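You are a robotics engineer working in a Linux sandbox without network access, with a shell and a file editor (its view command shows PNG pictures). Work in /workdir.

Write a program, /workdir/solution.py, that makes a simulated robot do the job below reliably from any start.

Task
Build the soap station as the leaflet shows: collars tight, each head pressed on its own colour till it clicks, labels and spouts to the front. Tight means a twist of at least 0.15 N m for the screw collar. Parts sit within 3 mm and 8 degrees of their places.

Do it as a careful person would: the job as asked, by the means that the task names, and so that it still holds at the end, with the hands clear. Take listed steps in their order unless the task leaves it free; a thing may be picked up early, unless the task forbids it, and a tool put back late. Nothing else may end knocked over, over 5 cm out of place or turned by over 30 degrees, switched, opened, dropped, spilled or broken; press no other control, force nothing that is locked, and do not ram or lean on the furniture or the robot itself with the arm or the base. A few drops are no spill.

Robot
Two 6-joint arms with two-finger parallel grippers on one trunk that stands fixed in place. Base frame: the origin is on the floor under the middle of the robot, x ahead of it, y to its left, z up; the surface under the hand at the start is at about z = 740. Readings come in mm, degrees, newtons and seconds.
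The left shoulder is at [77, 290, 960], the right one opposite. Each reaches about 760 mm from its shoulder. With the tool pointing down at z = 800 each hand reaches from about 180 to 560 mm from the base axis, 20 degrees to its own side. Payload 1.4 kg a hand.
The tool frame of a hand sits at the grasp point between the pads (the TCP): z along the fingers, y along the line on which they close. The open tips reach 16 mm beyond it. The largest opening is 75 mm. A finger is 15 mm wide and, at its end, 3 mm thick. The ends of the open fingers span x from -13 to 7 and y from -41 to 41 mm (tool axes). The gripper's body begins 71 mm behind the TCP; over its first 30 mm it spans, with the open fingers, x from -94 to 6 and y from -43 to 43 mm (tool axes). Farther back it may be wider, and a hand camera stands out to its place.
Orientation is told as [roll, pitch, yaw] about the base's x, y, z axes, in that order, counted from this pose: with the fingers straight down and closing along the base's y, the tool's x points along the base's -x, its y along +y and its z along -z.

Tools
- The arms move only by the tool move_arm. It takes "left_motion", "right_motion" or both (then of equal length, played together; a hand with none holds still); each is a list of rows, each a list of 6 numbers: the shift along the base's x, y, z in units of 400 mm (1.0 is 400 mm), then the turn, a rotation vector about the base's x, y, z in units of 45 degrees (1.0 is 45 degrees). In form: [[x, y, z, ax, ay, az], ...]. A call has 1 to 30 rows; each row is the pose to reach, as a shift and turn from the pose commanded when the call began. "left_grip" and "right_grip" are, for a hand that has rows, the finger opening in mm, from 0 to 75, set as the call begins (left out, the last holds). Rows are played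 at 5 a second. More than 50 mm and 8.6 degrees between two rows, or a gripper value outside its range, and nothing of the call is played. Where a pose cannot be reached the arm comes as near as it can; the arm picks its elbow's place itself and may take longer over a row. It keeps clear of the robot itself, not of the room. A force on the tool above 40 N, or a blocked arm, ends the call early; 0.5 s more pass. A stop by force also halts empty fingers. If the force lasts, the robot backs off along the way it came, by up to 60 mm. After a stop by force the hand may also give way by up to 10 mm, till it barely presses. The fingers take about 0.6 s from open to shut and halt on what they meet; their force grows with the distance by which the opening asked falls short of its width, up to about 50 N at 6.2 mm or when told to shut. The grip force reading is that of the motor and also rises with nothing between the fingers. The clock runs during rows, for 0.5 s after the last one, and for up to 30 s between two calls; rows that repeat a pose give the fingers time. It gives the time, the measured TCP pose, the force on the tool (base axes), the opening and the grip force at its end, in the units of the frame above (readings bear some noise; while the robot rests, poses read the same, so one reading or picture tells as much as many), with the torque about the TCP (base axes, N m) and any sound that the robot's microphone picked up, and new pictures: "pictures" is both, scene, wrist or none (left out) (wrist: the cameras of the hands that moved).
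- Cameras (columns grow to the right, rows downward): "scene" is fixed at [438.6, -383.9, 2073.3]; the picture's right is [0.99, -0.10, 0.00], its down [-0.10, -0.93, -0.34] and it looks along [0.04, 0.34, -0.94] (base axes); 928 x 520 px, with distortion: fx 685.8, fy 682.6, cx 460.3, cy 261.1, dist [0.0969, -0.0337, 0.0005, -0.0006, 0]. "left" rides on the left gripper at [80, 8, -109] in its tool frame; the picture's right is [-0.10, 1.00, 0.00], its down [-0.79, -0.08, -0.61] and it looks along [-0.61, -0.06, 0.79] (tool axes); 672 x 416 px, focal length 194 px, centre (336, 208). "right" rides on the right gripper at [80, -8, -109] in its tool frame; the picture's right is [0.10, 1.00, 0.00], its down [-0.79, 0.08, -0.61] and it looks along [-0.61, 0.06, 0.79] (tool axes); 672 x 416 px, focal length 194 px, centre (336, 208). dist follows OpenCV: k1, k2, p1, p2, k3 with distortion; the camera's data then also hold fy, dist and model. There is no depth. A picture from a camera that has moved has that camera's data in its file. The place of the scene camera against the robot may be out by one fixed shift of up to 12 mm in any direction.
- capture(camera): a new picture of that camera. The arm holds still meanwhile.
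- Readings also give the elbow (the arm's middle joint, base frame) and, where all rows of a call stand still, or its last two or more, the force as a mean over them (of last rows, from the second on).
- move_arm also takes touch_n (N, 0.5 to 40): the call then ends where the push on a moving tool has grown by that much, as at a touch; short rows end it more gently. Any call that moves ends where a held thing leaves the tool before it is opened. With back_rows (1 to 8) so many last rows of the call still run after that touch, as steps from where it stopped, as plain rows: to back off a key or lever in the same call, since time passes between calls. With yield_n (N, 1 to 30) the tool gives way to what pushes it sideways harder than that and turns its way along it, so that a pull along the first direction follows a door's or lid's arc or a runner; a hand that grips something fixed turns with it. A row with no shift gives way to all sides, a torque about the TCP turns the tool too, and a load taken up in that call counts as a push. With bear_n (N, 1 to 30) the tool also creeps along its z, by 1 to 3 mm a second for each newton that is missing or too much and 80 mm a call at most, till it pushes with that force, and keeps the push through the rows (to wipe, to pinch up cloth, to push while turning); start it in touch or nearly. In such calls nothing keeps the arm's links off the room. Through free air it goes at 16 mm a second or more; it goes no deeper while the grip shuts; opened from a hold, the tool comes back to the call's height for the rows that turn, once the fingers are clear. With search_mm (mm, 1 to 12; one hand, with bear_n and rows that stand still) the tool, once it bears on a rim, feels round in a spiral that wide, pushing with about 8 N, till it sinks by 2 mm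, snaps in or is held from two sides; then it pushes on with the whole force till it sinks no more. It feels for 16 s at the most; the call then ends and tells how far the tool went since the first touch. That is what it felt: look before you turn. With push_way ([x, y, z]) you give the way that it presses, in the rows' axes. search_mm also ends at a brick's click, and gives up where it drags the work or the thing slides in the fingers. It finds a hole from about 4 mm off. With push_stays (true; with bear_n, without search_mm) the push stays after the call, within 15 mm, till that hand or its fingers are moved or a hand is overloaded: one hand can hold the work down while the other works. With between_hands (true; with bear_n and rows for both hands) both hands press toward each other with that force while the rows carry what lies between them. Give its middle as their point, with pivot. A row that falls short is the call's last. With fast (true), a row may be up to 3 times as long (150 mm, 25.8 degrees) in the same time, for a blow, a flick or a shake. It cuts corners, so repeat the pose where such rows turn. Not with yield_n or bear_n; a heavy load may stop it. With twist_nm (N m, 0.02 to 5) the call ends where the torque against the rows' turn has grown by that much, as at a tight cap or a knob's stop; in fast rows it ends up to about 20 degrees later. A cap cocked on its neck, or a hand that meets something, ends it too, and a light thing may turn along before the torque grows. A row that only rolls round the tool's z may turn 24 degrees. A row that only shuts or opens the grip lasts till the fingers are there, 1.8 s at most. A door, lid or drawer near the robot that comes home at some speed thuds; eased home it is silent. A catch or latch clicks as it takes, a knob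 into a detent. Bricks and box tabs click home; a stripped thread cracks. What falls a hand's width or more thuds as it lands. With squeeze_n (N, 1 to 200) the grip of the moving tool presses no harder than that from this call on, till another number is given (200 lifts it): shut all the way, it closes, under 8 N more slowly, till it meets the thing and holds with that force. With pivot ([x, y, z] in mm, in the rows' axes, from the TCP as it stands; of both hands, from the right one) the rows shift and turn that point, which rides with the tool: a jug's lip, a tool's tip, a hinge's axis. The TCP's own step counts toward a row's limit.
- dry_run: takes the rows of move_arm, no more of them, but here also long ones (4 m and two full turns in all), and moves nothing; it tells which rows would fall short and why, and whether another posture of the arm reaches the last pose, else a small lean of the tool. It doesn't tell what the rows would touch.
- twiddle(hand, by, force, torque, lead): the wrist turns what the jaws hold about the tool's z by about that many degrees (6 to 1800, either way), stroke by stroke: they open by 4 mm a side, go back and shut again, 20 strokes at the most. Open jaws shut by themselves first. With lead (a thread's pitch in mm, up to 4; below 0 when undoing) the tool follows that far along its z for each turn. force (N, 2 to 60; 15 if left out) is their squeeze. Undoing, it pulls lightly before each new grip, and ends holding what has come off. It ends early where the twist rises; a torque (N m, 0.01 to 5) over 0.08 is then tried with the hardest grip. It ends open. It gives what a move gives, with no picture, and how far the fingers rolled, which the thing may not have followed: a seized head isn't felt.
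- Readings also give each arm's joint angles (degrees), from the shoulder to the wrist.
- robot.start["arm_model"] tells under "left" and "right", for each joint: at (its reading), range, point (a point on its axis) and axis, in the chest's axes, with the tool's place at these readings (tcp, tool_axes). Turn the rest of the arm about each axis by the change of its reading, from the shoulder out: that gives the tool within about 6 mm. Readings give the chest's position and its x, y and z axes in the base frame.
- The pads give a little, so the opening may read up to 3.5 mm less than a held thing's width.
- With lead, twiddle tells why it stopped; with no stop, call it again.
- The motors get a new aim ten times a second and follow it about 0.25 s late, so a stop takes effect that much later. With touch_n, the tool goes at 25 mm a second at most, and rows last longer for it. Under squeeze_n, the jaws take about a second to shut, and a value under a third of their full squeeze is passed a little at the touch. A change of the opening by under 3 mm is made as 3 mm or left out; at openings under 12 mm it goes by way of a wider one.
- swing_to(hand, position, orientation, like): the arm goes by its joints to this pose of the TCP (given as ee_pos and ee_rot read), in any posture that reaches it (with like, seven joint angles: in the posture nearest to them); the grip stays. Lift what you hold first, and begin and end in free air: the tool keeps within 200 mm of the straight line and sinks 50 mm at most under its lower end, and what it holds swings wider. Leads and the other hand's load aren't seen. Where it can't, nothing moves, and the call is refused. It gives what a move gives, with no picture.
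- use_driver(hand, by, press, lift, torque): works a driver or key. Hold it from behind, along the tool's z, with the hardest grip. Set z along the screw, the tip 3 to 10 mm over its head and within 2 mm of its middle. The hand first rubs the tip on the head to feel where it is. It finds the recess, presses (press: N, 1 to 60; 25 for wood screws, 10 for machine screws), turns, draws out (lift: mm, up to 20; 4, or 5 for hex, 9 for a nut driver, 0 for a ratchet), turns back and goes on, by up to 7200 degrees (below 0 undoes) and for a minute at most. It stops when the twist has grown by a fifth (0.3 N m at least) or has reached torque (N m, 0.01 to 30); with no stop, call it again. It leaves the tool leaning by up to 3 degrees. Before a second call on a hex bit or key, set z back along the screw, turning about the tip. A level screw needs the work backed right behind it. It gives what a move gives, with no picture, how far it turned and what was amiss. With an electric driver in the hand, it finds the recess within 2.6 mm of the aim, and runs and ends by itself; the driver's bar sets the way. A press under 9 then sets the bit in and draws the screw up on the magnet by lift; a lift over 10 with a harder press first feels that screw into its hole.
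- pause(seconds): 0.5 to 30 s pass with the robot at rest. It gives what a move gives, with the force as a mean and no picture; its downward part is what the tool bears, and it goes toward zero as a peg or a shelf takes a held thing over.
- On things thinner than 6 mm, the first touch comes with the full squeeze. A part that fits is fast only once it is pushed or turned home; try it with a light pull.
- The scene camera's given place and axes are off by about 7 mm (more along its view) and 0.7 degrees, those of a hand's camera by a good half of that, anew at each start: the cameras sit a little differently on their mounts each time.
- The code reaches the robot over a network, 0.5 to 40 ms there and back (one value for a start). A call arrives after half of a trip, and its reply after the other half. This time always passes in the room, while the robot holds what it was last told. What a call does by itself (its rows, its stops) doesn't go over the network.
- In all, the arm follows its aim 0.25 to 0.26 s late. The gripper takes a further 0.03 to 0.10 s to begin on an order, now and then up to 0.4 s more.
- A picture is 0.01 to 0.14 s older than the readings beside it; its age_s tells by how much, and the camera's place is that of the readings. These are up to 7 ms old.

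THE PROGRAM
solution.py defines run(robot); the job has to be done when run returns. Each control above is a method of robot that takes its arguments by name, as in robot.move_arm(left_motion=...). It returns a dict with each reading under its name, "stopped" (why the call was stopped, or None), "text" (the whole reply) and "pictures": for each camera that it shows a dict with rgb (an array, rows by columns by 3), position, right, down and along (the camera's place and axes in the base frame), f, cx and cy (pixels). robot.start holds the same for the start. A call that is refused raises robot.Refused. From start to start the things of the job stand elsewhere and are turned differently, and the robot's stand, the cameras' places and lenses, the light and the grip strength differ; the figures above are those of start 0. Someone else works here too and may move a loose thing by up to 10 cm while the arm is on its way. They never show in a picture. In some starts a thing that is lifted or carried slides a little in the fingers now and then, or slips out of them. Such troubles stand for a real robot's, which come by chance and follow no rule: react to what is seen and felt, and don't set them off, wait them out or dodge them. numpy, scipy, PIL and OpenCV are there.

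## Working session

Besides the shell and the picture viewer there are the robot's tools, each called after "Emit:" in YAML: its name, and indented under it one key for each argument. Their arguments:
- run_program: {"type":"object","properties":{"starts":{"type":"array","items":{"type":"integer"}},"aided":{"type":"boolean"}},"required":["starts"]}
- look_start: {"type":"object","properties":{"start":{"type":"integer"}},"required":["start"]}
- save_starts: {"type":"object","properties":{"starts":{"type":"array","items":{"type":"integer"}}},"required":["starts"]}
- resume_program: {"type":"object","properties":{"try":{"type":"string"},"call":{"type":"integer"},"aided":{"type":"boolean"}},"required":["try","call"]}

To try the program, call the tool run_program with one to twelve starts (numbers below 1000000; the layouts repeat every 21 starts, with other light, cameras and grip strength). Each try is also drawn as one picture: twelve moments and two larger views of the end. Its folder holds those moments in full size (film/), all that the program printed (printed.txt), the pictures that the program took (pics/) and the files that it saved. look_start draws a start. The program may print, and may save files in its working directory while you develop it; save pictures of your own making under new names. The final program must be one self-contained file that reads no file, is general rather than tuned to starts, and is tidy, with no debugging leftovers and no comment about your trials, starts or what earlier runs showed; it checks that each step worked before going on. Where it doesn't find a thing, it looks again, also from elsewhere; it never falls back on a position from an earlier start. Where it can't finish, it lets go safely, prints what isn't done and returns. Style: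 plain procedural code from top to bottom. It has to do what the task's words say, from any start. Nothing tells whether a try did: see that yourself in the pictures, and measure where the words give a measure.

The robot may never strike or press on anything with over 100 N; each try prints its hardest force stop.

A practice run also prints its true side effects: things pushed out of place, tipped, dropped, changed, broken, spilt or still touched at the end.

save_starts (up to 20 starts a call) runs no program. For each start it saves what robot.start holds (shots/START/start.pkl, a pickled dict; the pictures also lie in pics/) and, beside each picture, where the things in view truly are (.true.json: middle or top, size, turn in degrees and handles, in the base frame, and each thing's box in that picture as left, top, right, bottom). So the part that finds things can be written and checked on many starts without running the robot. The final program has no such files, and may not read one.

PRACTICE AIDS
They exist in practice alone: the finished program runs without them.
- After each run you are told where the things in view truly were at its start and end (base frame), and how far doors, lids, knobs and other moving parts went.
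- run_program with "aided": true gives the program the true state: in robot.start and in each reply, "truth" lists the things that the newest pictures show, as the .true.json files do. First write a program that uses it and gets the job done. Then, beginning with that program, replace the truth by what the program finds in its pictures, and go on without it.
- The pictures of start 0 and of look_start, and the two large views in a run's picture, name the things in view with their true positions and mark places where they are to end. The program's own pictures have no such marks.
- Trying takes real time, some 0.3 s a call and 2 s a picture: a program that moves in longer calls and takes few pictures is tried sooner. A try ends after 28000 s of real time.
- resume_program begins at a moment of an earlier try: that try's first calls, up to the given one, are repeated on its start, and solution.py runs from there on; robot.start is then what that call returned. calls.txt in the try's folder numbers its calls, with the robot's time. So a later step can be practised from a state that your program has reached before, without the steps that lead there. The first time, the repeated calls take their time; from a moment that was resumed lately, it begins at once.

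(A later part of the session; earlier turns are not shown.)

View /workdir/tmp/m0.png

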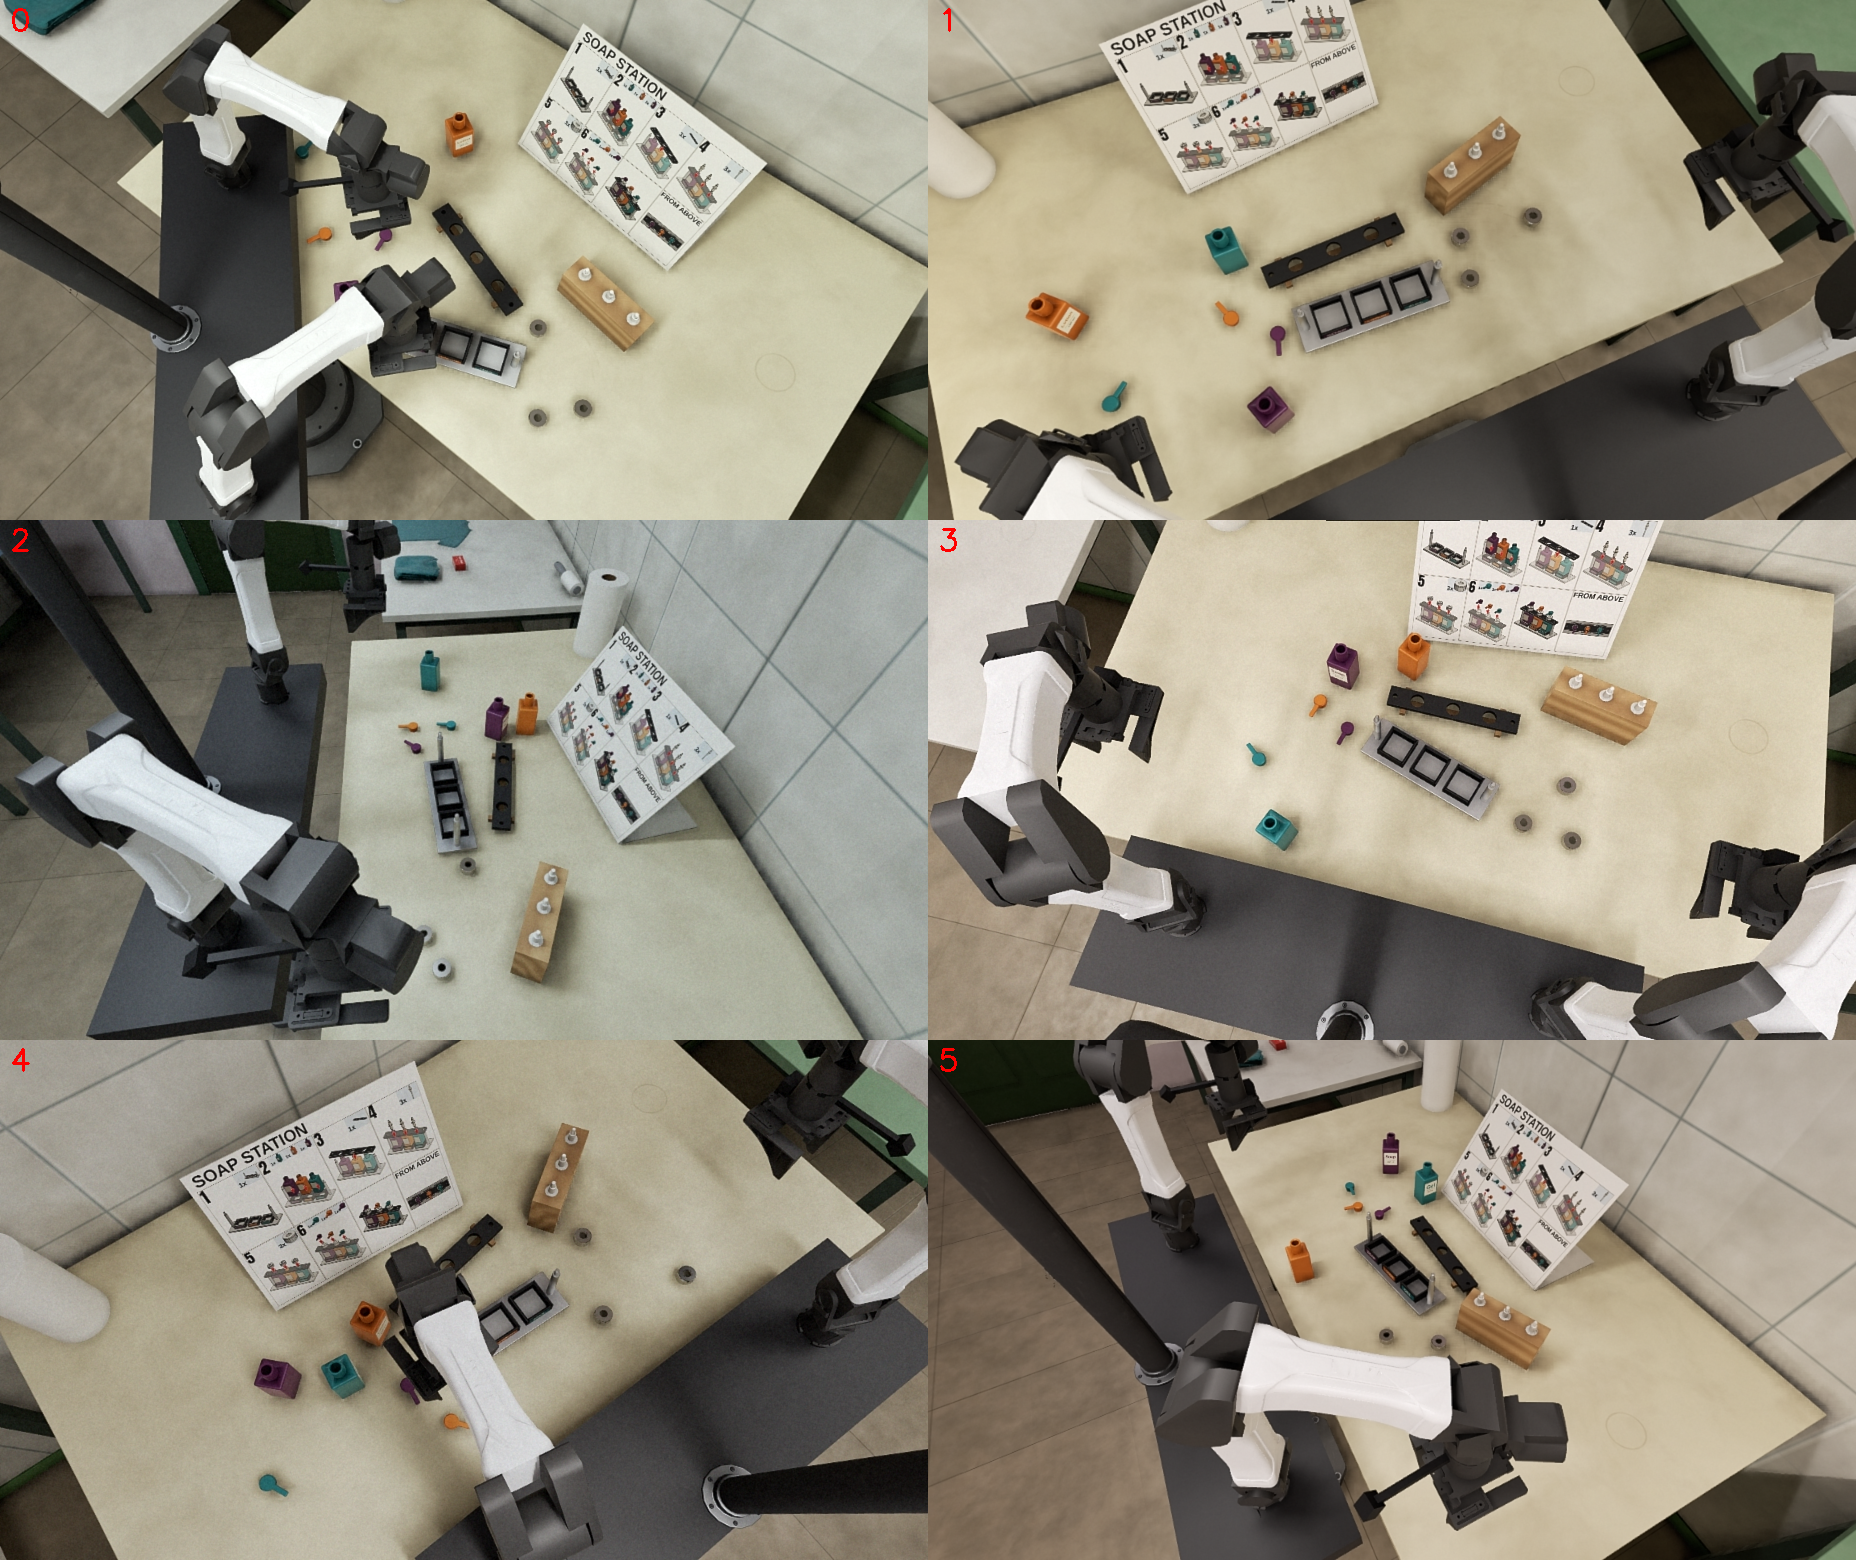

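View /workdir/tmp/m1.png

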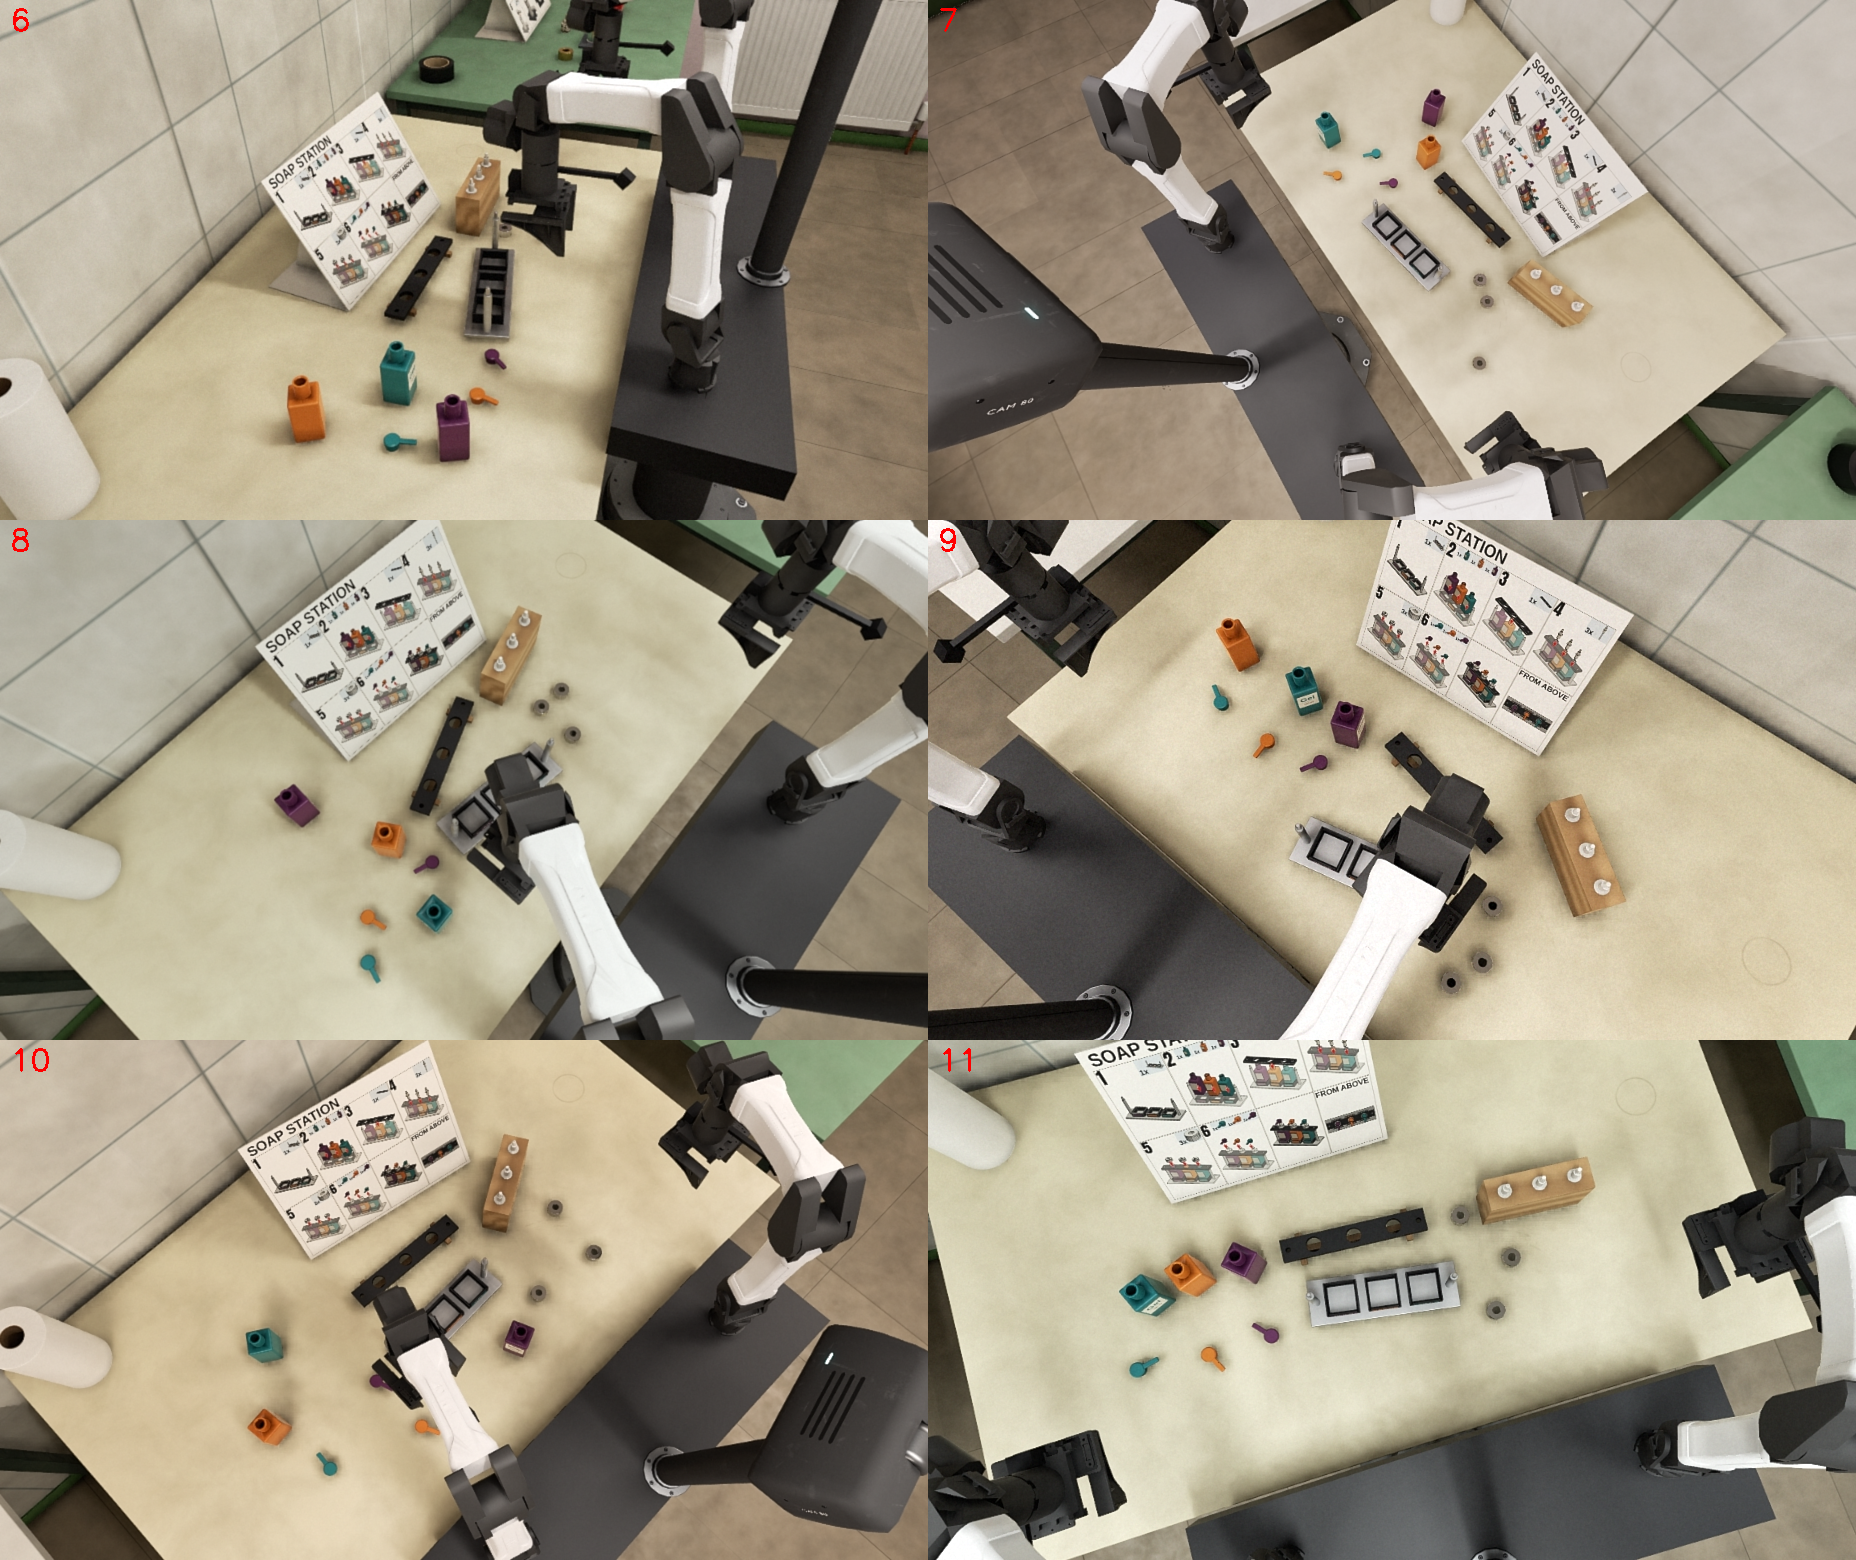

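View /workdir/tmp/m2.png

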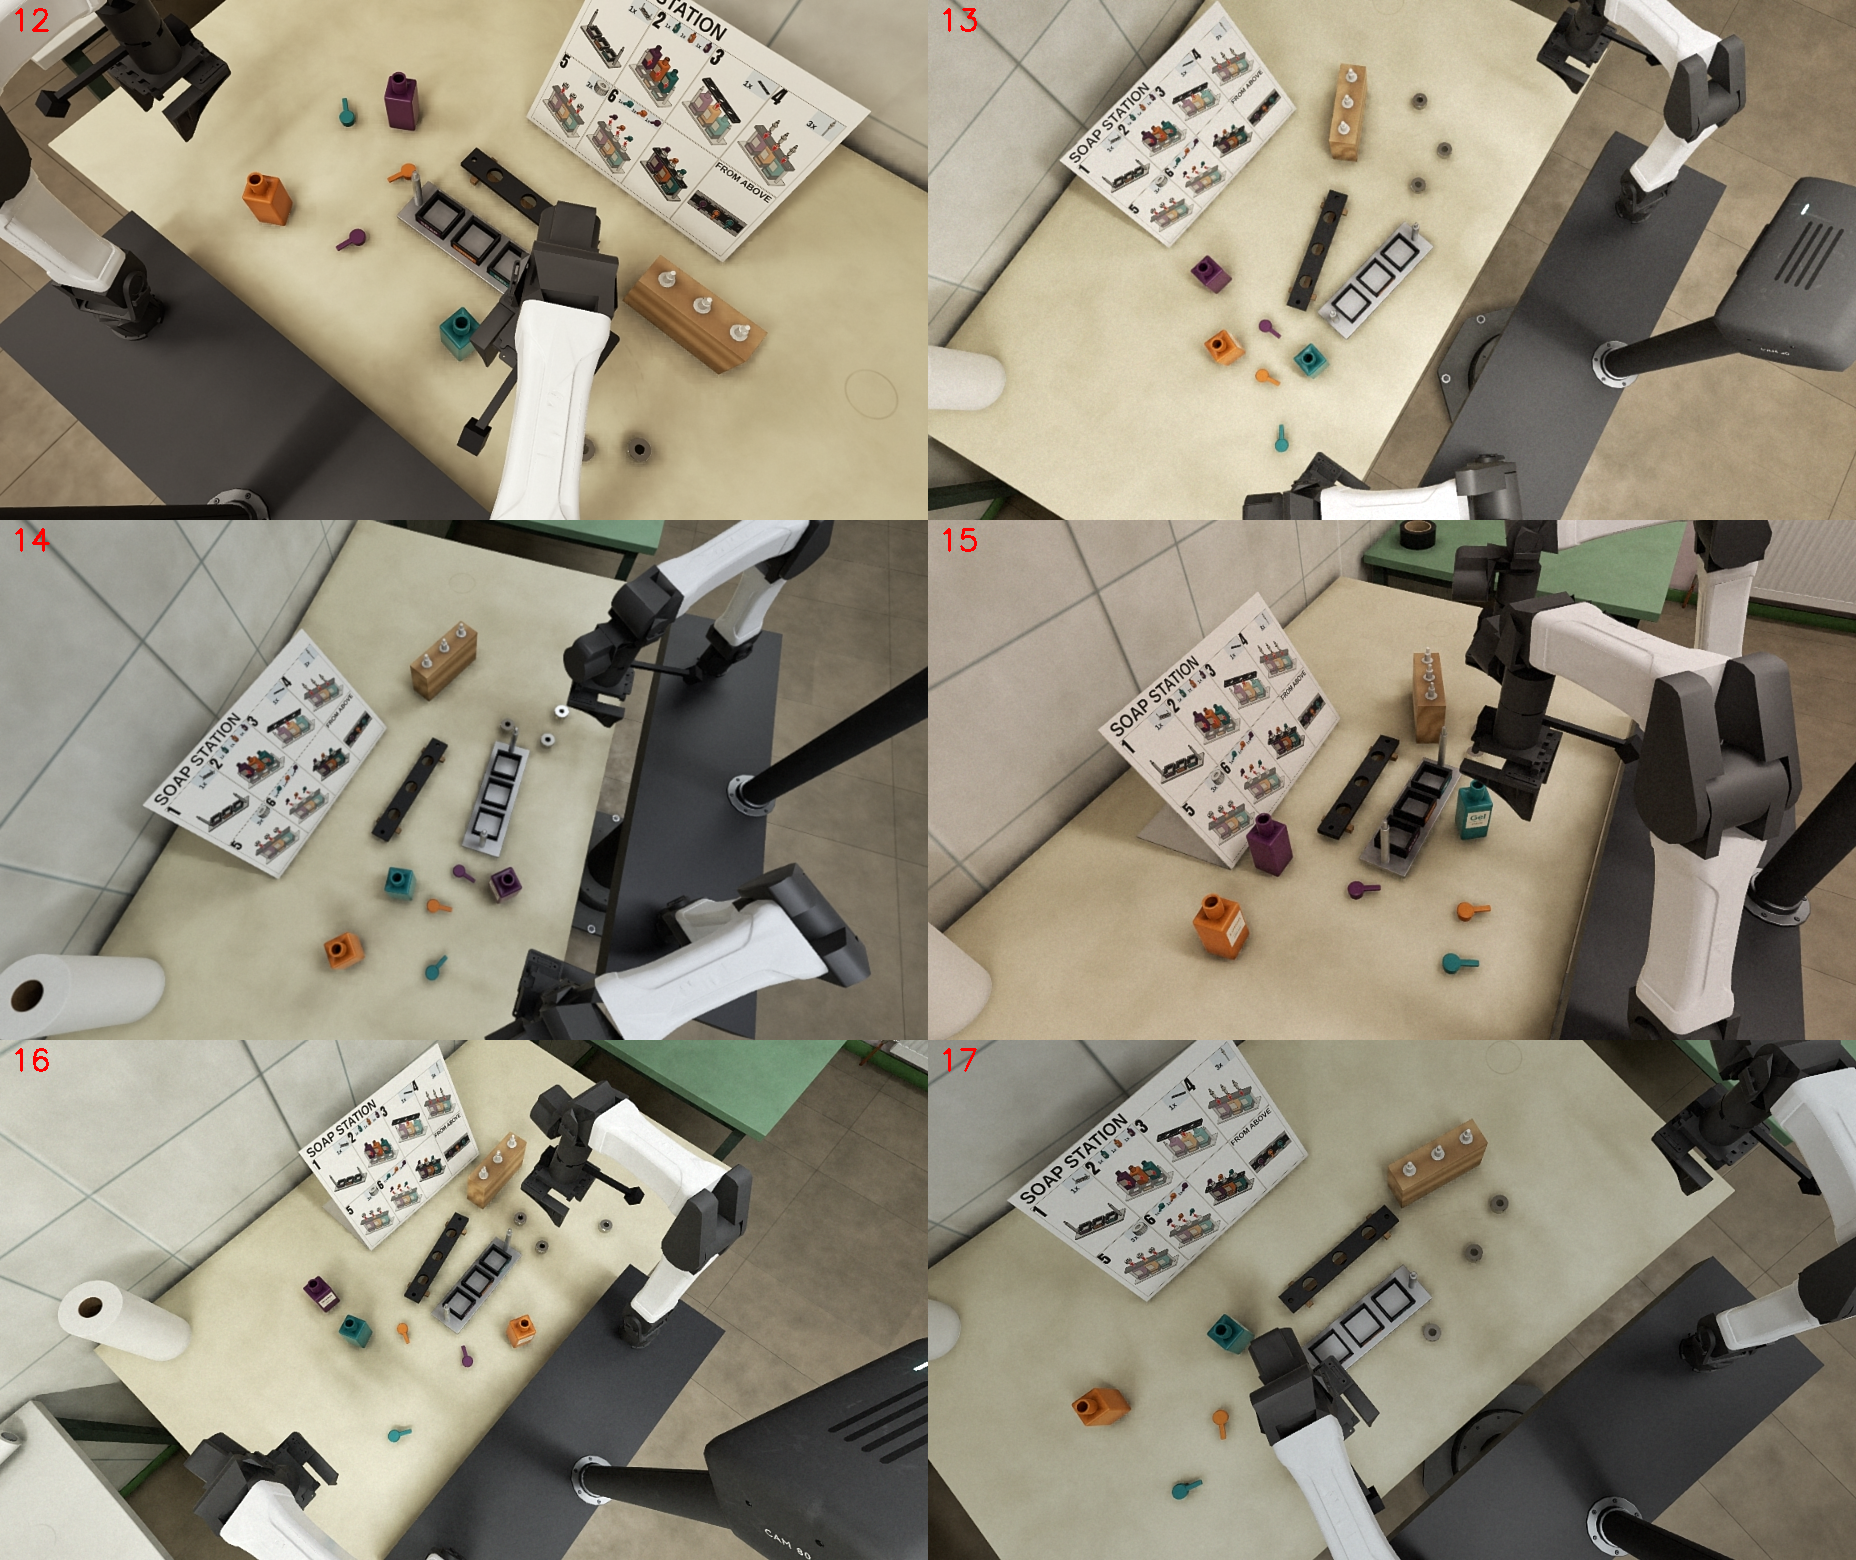

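View /workdir/tmp/m3.png

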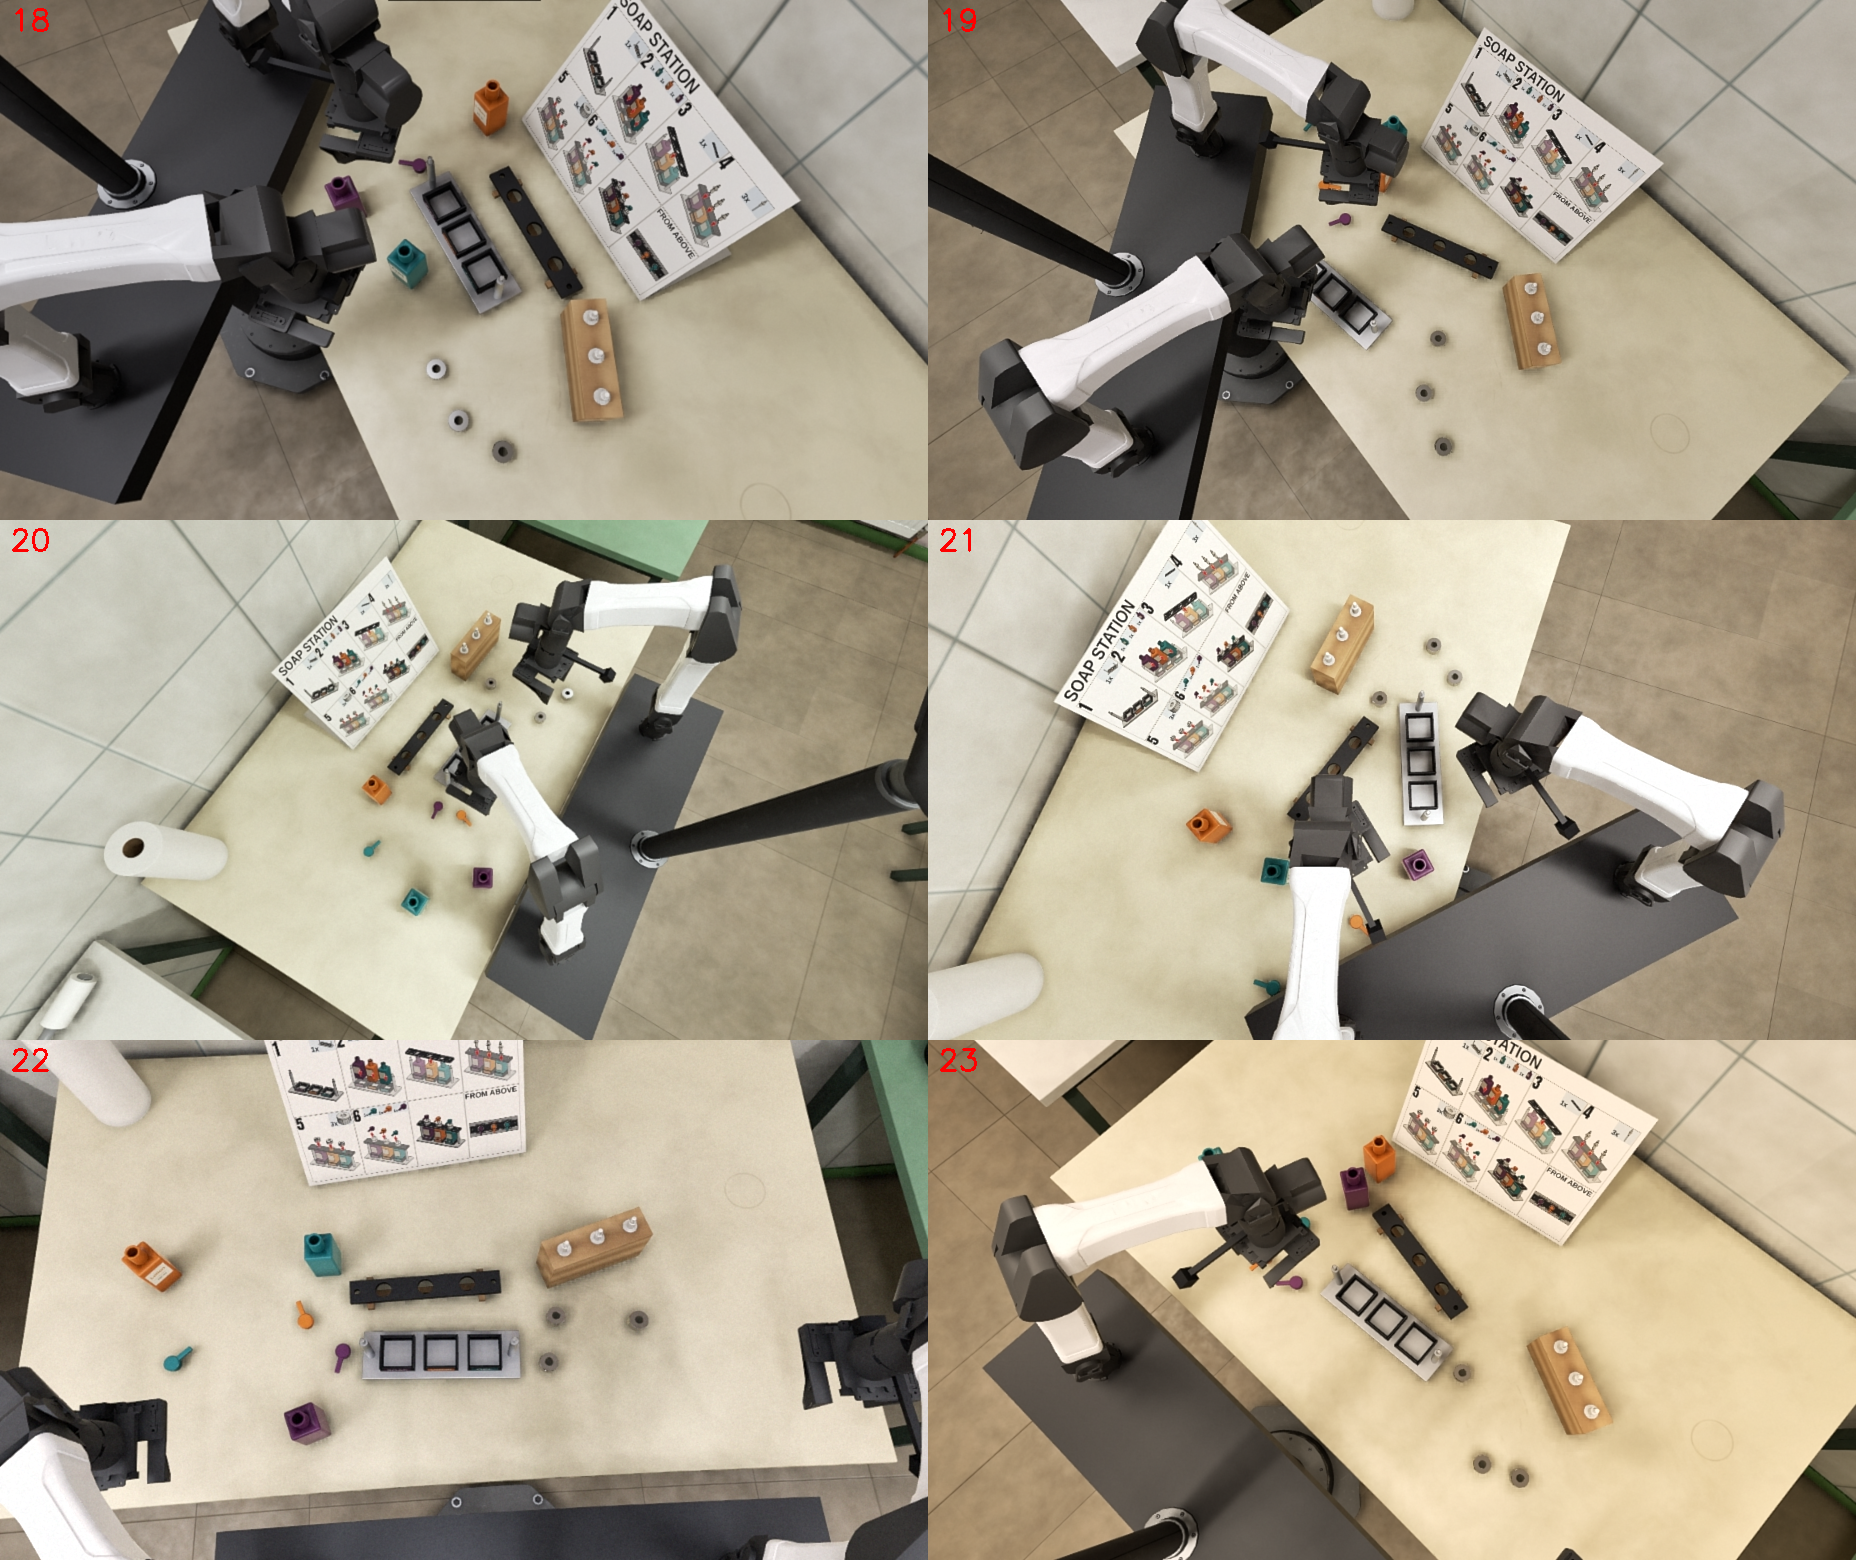

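```bash
cd /workdir; cat > tmp/lay.py <<'E'
import pickle,cv2,numpy as np,json
def things(s):
    out={}
    for c in ('scene','left','right'):
        for t in json.load(open(f'shots/{s}/pics/000_{c}.true.json'))['things']:
            out[(t['name'],tuple(t['centre']))]=t
    return list(out.values())
if __name__=='__main__':
  ims=[]
  names=set()
  for s in range(21):
    im=np.full((330,440,3),255,np.uint8)
    P=lambda x,y:(int(220-y*0.3),int(310-x*0.3))
    for y in(300,-300):
        cv2.circle(im,P(60,y),4,(0,0,0),-1)
        cv2.circle(im,P(60,y),int(550*.3),(200,200,200),1)
    T=things(s)+things(s+21 if s+21<40 else s)
    for t in T:
        names.add(t['name'])
        c=t['centre'];sz=t['size'];a=np.radians(t['yaw'])
        R=np.array([[np.cos(a),-np.sin(a)],[np.sin(a),np.cos(a)]])
        pts=[P(*(c[:2]+R@np.array([i*sz[0]/2,j*sz[1]/2]))) for i,j in((1,1),(1,-1),(-1,-1),(-1,1))]
        col={'soap bottle':(150,0,150),'lotion bottle':(0,120,255),'gel bottle':(150,150,0),'pump head':(0,0,255),'screw collar':(0,160,0),'soap station holder':(255,0,0)}.get(t['name'],(0,0,0))
        cv2.polylines(im,[np.array(pts)],True,col,1)
        cv2.line(im,P(*c[:2]),P(*(c[:2]+R@np.array([0,-45]))),col,1)
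    cv2.putText(im,str(s),(10,30),0,1,(0,0,255),2)
    ims.append(im)
    h=[t for t in T if t['name']=='soap station holder'][0]
    b=[t for t in T if t['name']=='locking bar'][0]
    print(s,h['centre'],h['yaw'],b['centre'],b['yaw'],[t['centre'][:2] for t in things(s) if t['name']=='pump insert'], set(t['foot_top_z'][0] for t in T))
  print(names)
  ims+= [ims[0]*0]*3
  cv2.imwrite('tmp/lay.png',np.vstack([np.hstack(ims[i:i+4]) for i in range(0,24,4)]))
E
python3 tmp/lay.py
python3 -c "
import pickle,cv2
d=pickle.load(open('shots/12/start.pkl','rb'))['pictures']['scene']['rgb'][:,:,::-1]
e=pickle.load(open('shots/11/start.pkl','rb'))['pictures']['scene']['rgb'][:,:,::-1]
import numpy as np
cv2.imwrite('tmp/a.png',np.vstack([cv2.resize(d[0:270,520:880],None,fx=4,fy=4,interpolation=cv2.INTER_CUBIC),cv2.resize(e[0:170,130:490],None,fx=4,fy=4,interpolation=cv2.INTER_CUBIC)]))"
```

```text
0 [449.0, -71.0, 799.0] -24.0 [515.0, 106.0, 757.0] -63.0 [[710.0, 16.0], [746.0, -32.0], [782.0, -80.0]] {752.0, 745.0, 740.0}
1 [428.0, 101.0, 799.0] -93.0 [552.0, 123.0, 757.0] -89.0 [[575.0, -117.0], [593.0, -175.0], [611.0, -232.0]] {752.0, 745.0, 740.0}
2 [461.0, 8.0, 799.0] 93.0 [596.0, 44.0, 757.0] -101.0 [[625.0, -264.0], [599.0, -318.0], [573.0, -372.0]] {752.0, 745.0, 740.0}
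3 [439.0, -32.0, 799.0] 72.0 [570.0, -50.0, 757.0] -90.0 [[640.0, -260.0], [628.0, -319.0], [616.0, -377.0]] {752.0, 745.0, 740.0}
4 [395.0, 94.0, 799.0] -92.0 [547.0, 98.0, 757.0] -81.0 [[524.0, -126.0], [557.0, -177.0], [589.0, -227.0]] {752.0, 745.0, 740.0}
5 [499.0, 78.0, 799.0] -80.0 [627.0, 79.0, 757.0] -90.0 [[578.0, -143.0], [604.0, -197.0], [631.0, -251.0]] {752.0, 745.0, 740.0}
6 [441.0, 72.0, 799.0] -78.0 [591.0, 80.0, 757.0] -92.0 [[548.0, -137.0], [549.0, -197.0], [550.0, -257.0]] {752.0, 745.0, 740.0}
7 [458.0, 59.0, 799.0] -81.0 [675.0, 44.0, 757.0] -83.0 [[664.0, -204.0], [678.0, -262.0], [693.0, -320.0]] {752.0, 745.0, 740.0}
8 [472.0, -18.0, 799.0] -99.0 [620.0, -11.0, 757.0] -70.0 [[634.0, -208.0], [649.0, -266.0], [663.0, -324.0]] {752.0, 745.0, 740.0}
9 [365.0, -143.0, 799.0] -75.0 [555.0, -154.0, 757.0] -100.0 [[630.0, -354.0], [596.0, -403.0], [561.0, -452.0]] {752.0, 745.0, 740.0}
10 [473.0, 62.0, 799.0] -88.0 [619.0, 35.0, 757.0] -93.0 [[551.0, -181.0], [581.0, -233.0], [612.0, -285.0]] {752.0, 745.0, 740.0}
11 [440.0, 32.0, 799.0] -99.0 [558.0, 52.0, 757.0] -94.0 [[536.0, -216.0], [531.0, -275.0], [526.0, -335.0]] {752.0, 745.0, 740.0}
12 [477.0, 30.0, 799.0] -89.0 [591.0, 6.0, 757.0] -93.0 [[577.0, -246.0], [574.0, -306.0], [572.0, -366.0]] {752.0, 745.0, 740.0}
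13 [443.0, 66.0, 799.0] -102.0 [582.0, 73.0, 757.0] -78.0 [[654.0, -164.0], [678.0, -219.0], [701.0, -274.0]] {752.0, 745.0, 740.0}
14 [434.0, 115.0, 799.0] 90.0 [627.0, 158.0, 757.0] -100.0 [[682.0, -120.0], [658.0, -175.0], [633.0, -229.0]] {752.0, 745.0, 740.0}
15 [474.0, -24.0, 799.0] -91.0 [592.0, -41.0, 757.0] -89.0 [[535.0, -242.0], [561.0, -296.0], [587.0, -350.0]] {752.0, 745.0, 740.0}
16 [418.0, -198.0, 799.0] -86.0 [543.0, -184.0, 757.0] -77.0 [[581.0, -403.0], [584.0, -463.0], [587.0, -523.0]] {752.0, 745.0, 740.0}
17 [470.0, 94.0, 799.0] -90.0 [598.0, 43.0, 757.0] -88.0 [[623.0, -150.0], [613.0, -209.0], [602.0, -268.0]] {752.0, 745.0, 740.0}
18 [490.0, 103.0, 799.0] -45.0 [609.0, 154.0, 757.0] -47.0 [[727.0, -2.0], [746.0, -58.0], [766.0, -115.0]] {752.0, 745.0, 740.0}
19 [351.0, 23.0, 799.0] -36.0 [575.0, 154.0, 757.0] -20.0 [[756.0, 52.0], [768.0, -7.0], [781.0, -65.0]] {752.0, 745.0, 740.0}
20 [459.0, -61.0, 799.0] -97.0 [612.0, -24.0, 757.0] -96.0 [[615.0, -288.0], [608.0, -347.0], [601.0, -407.0]] {752.0, 745.0, 740.0}
{'soap station leaflet', 'gel bottle', 'locking bar', 'pump head', 'bar rest', 'pump holder', 'soap station holder', 'lotion bottle', 'pump insert', 'soap bottle', 'screw collar'}
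```

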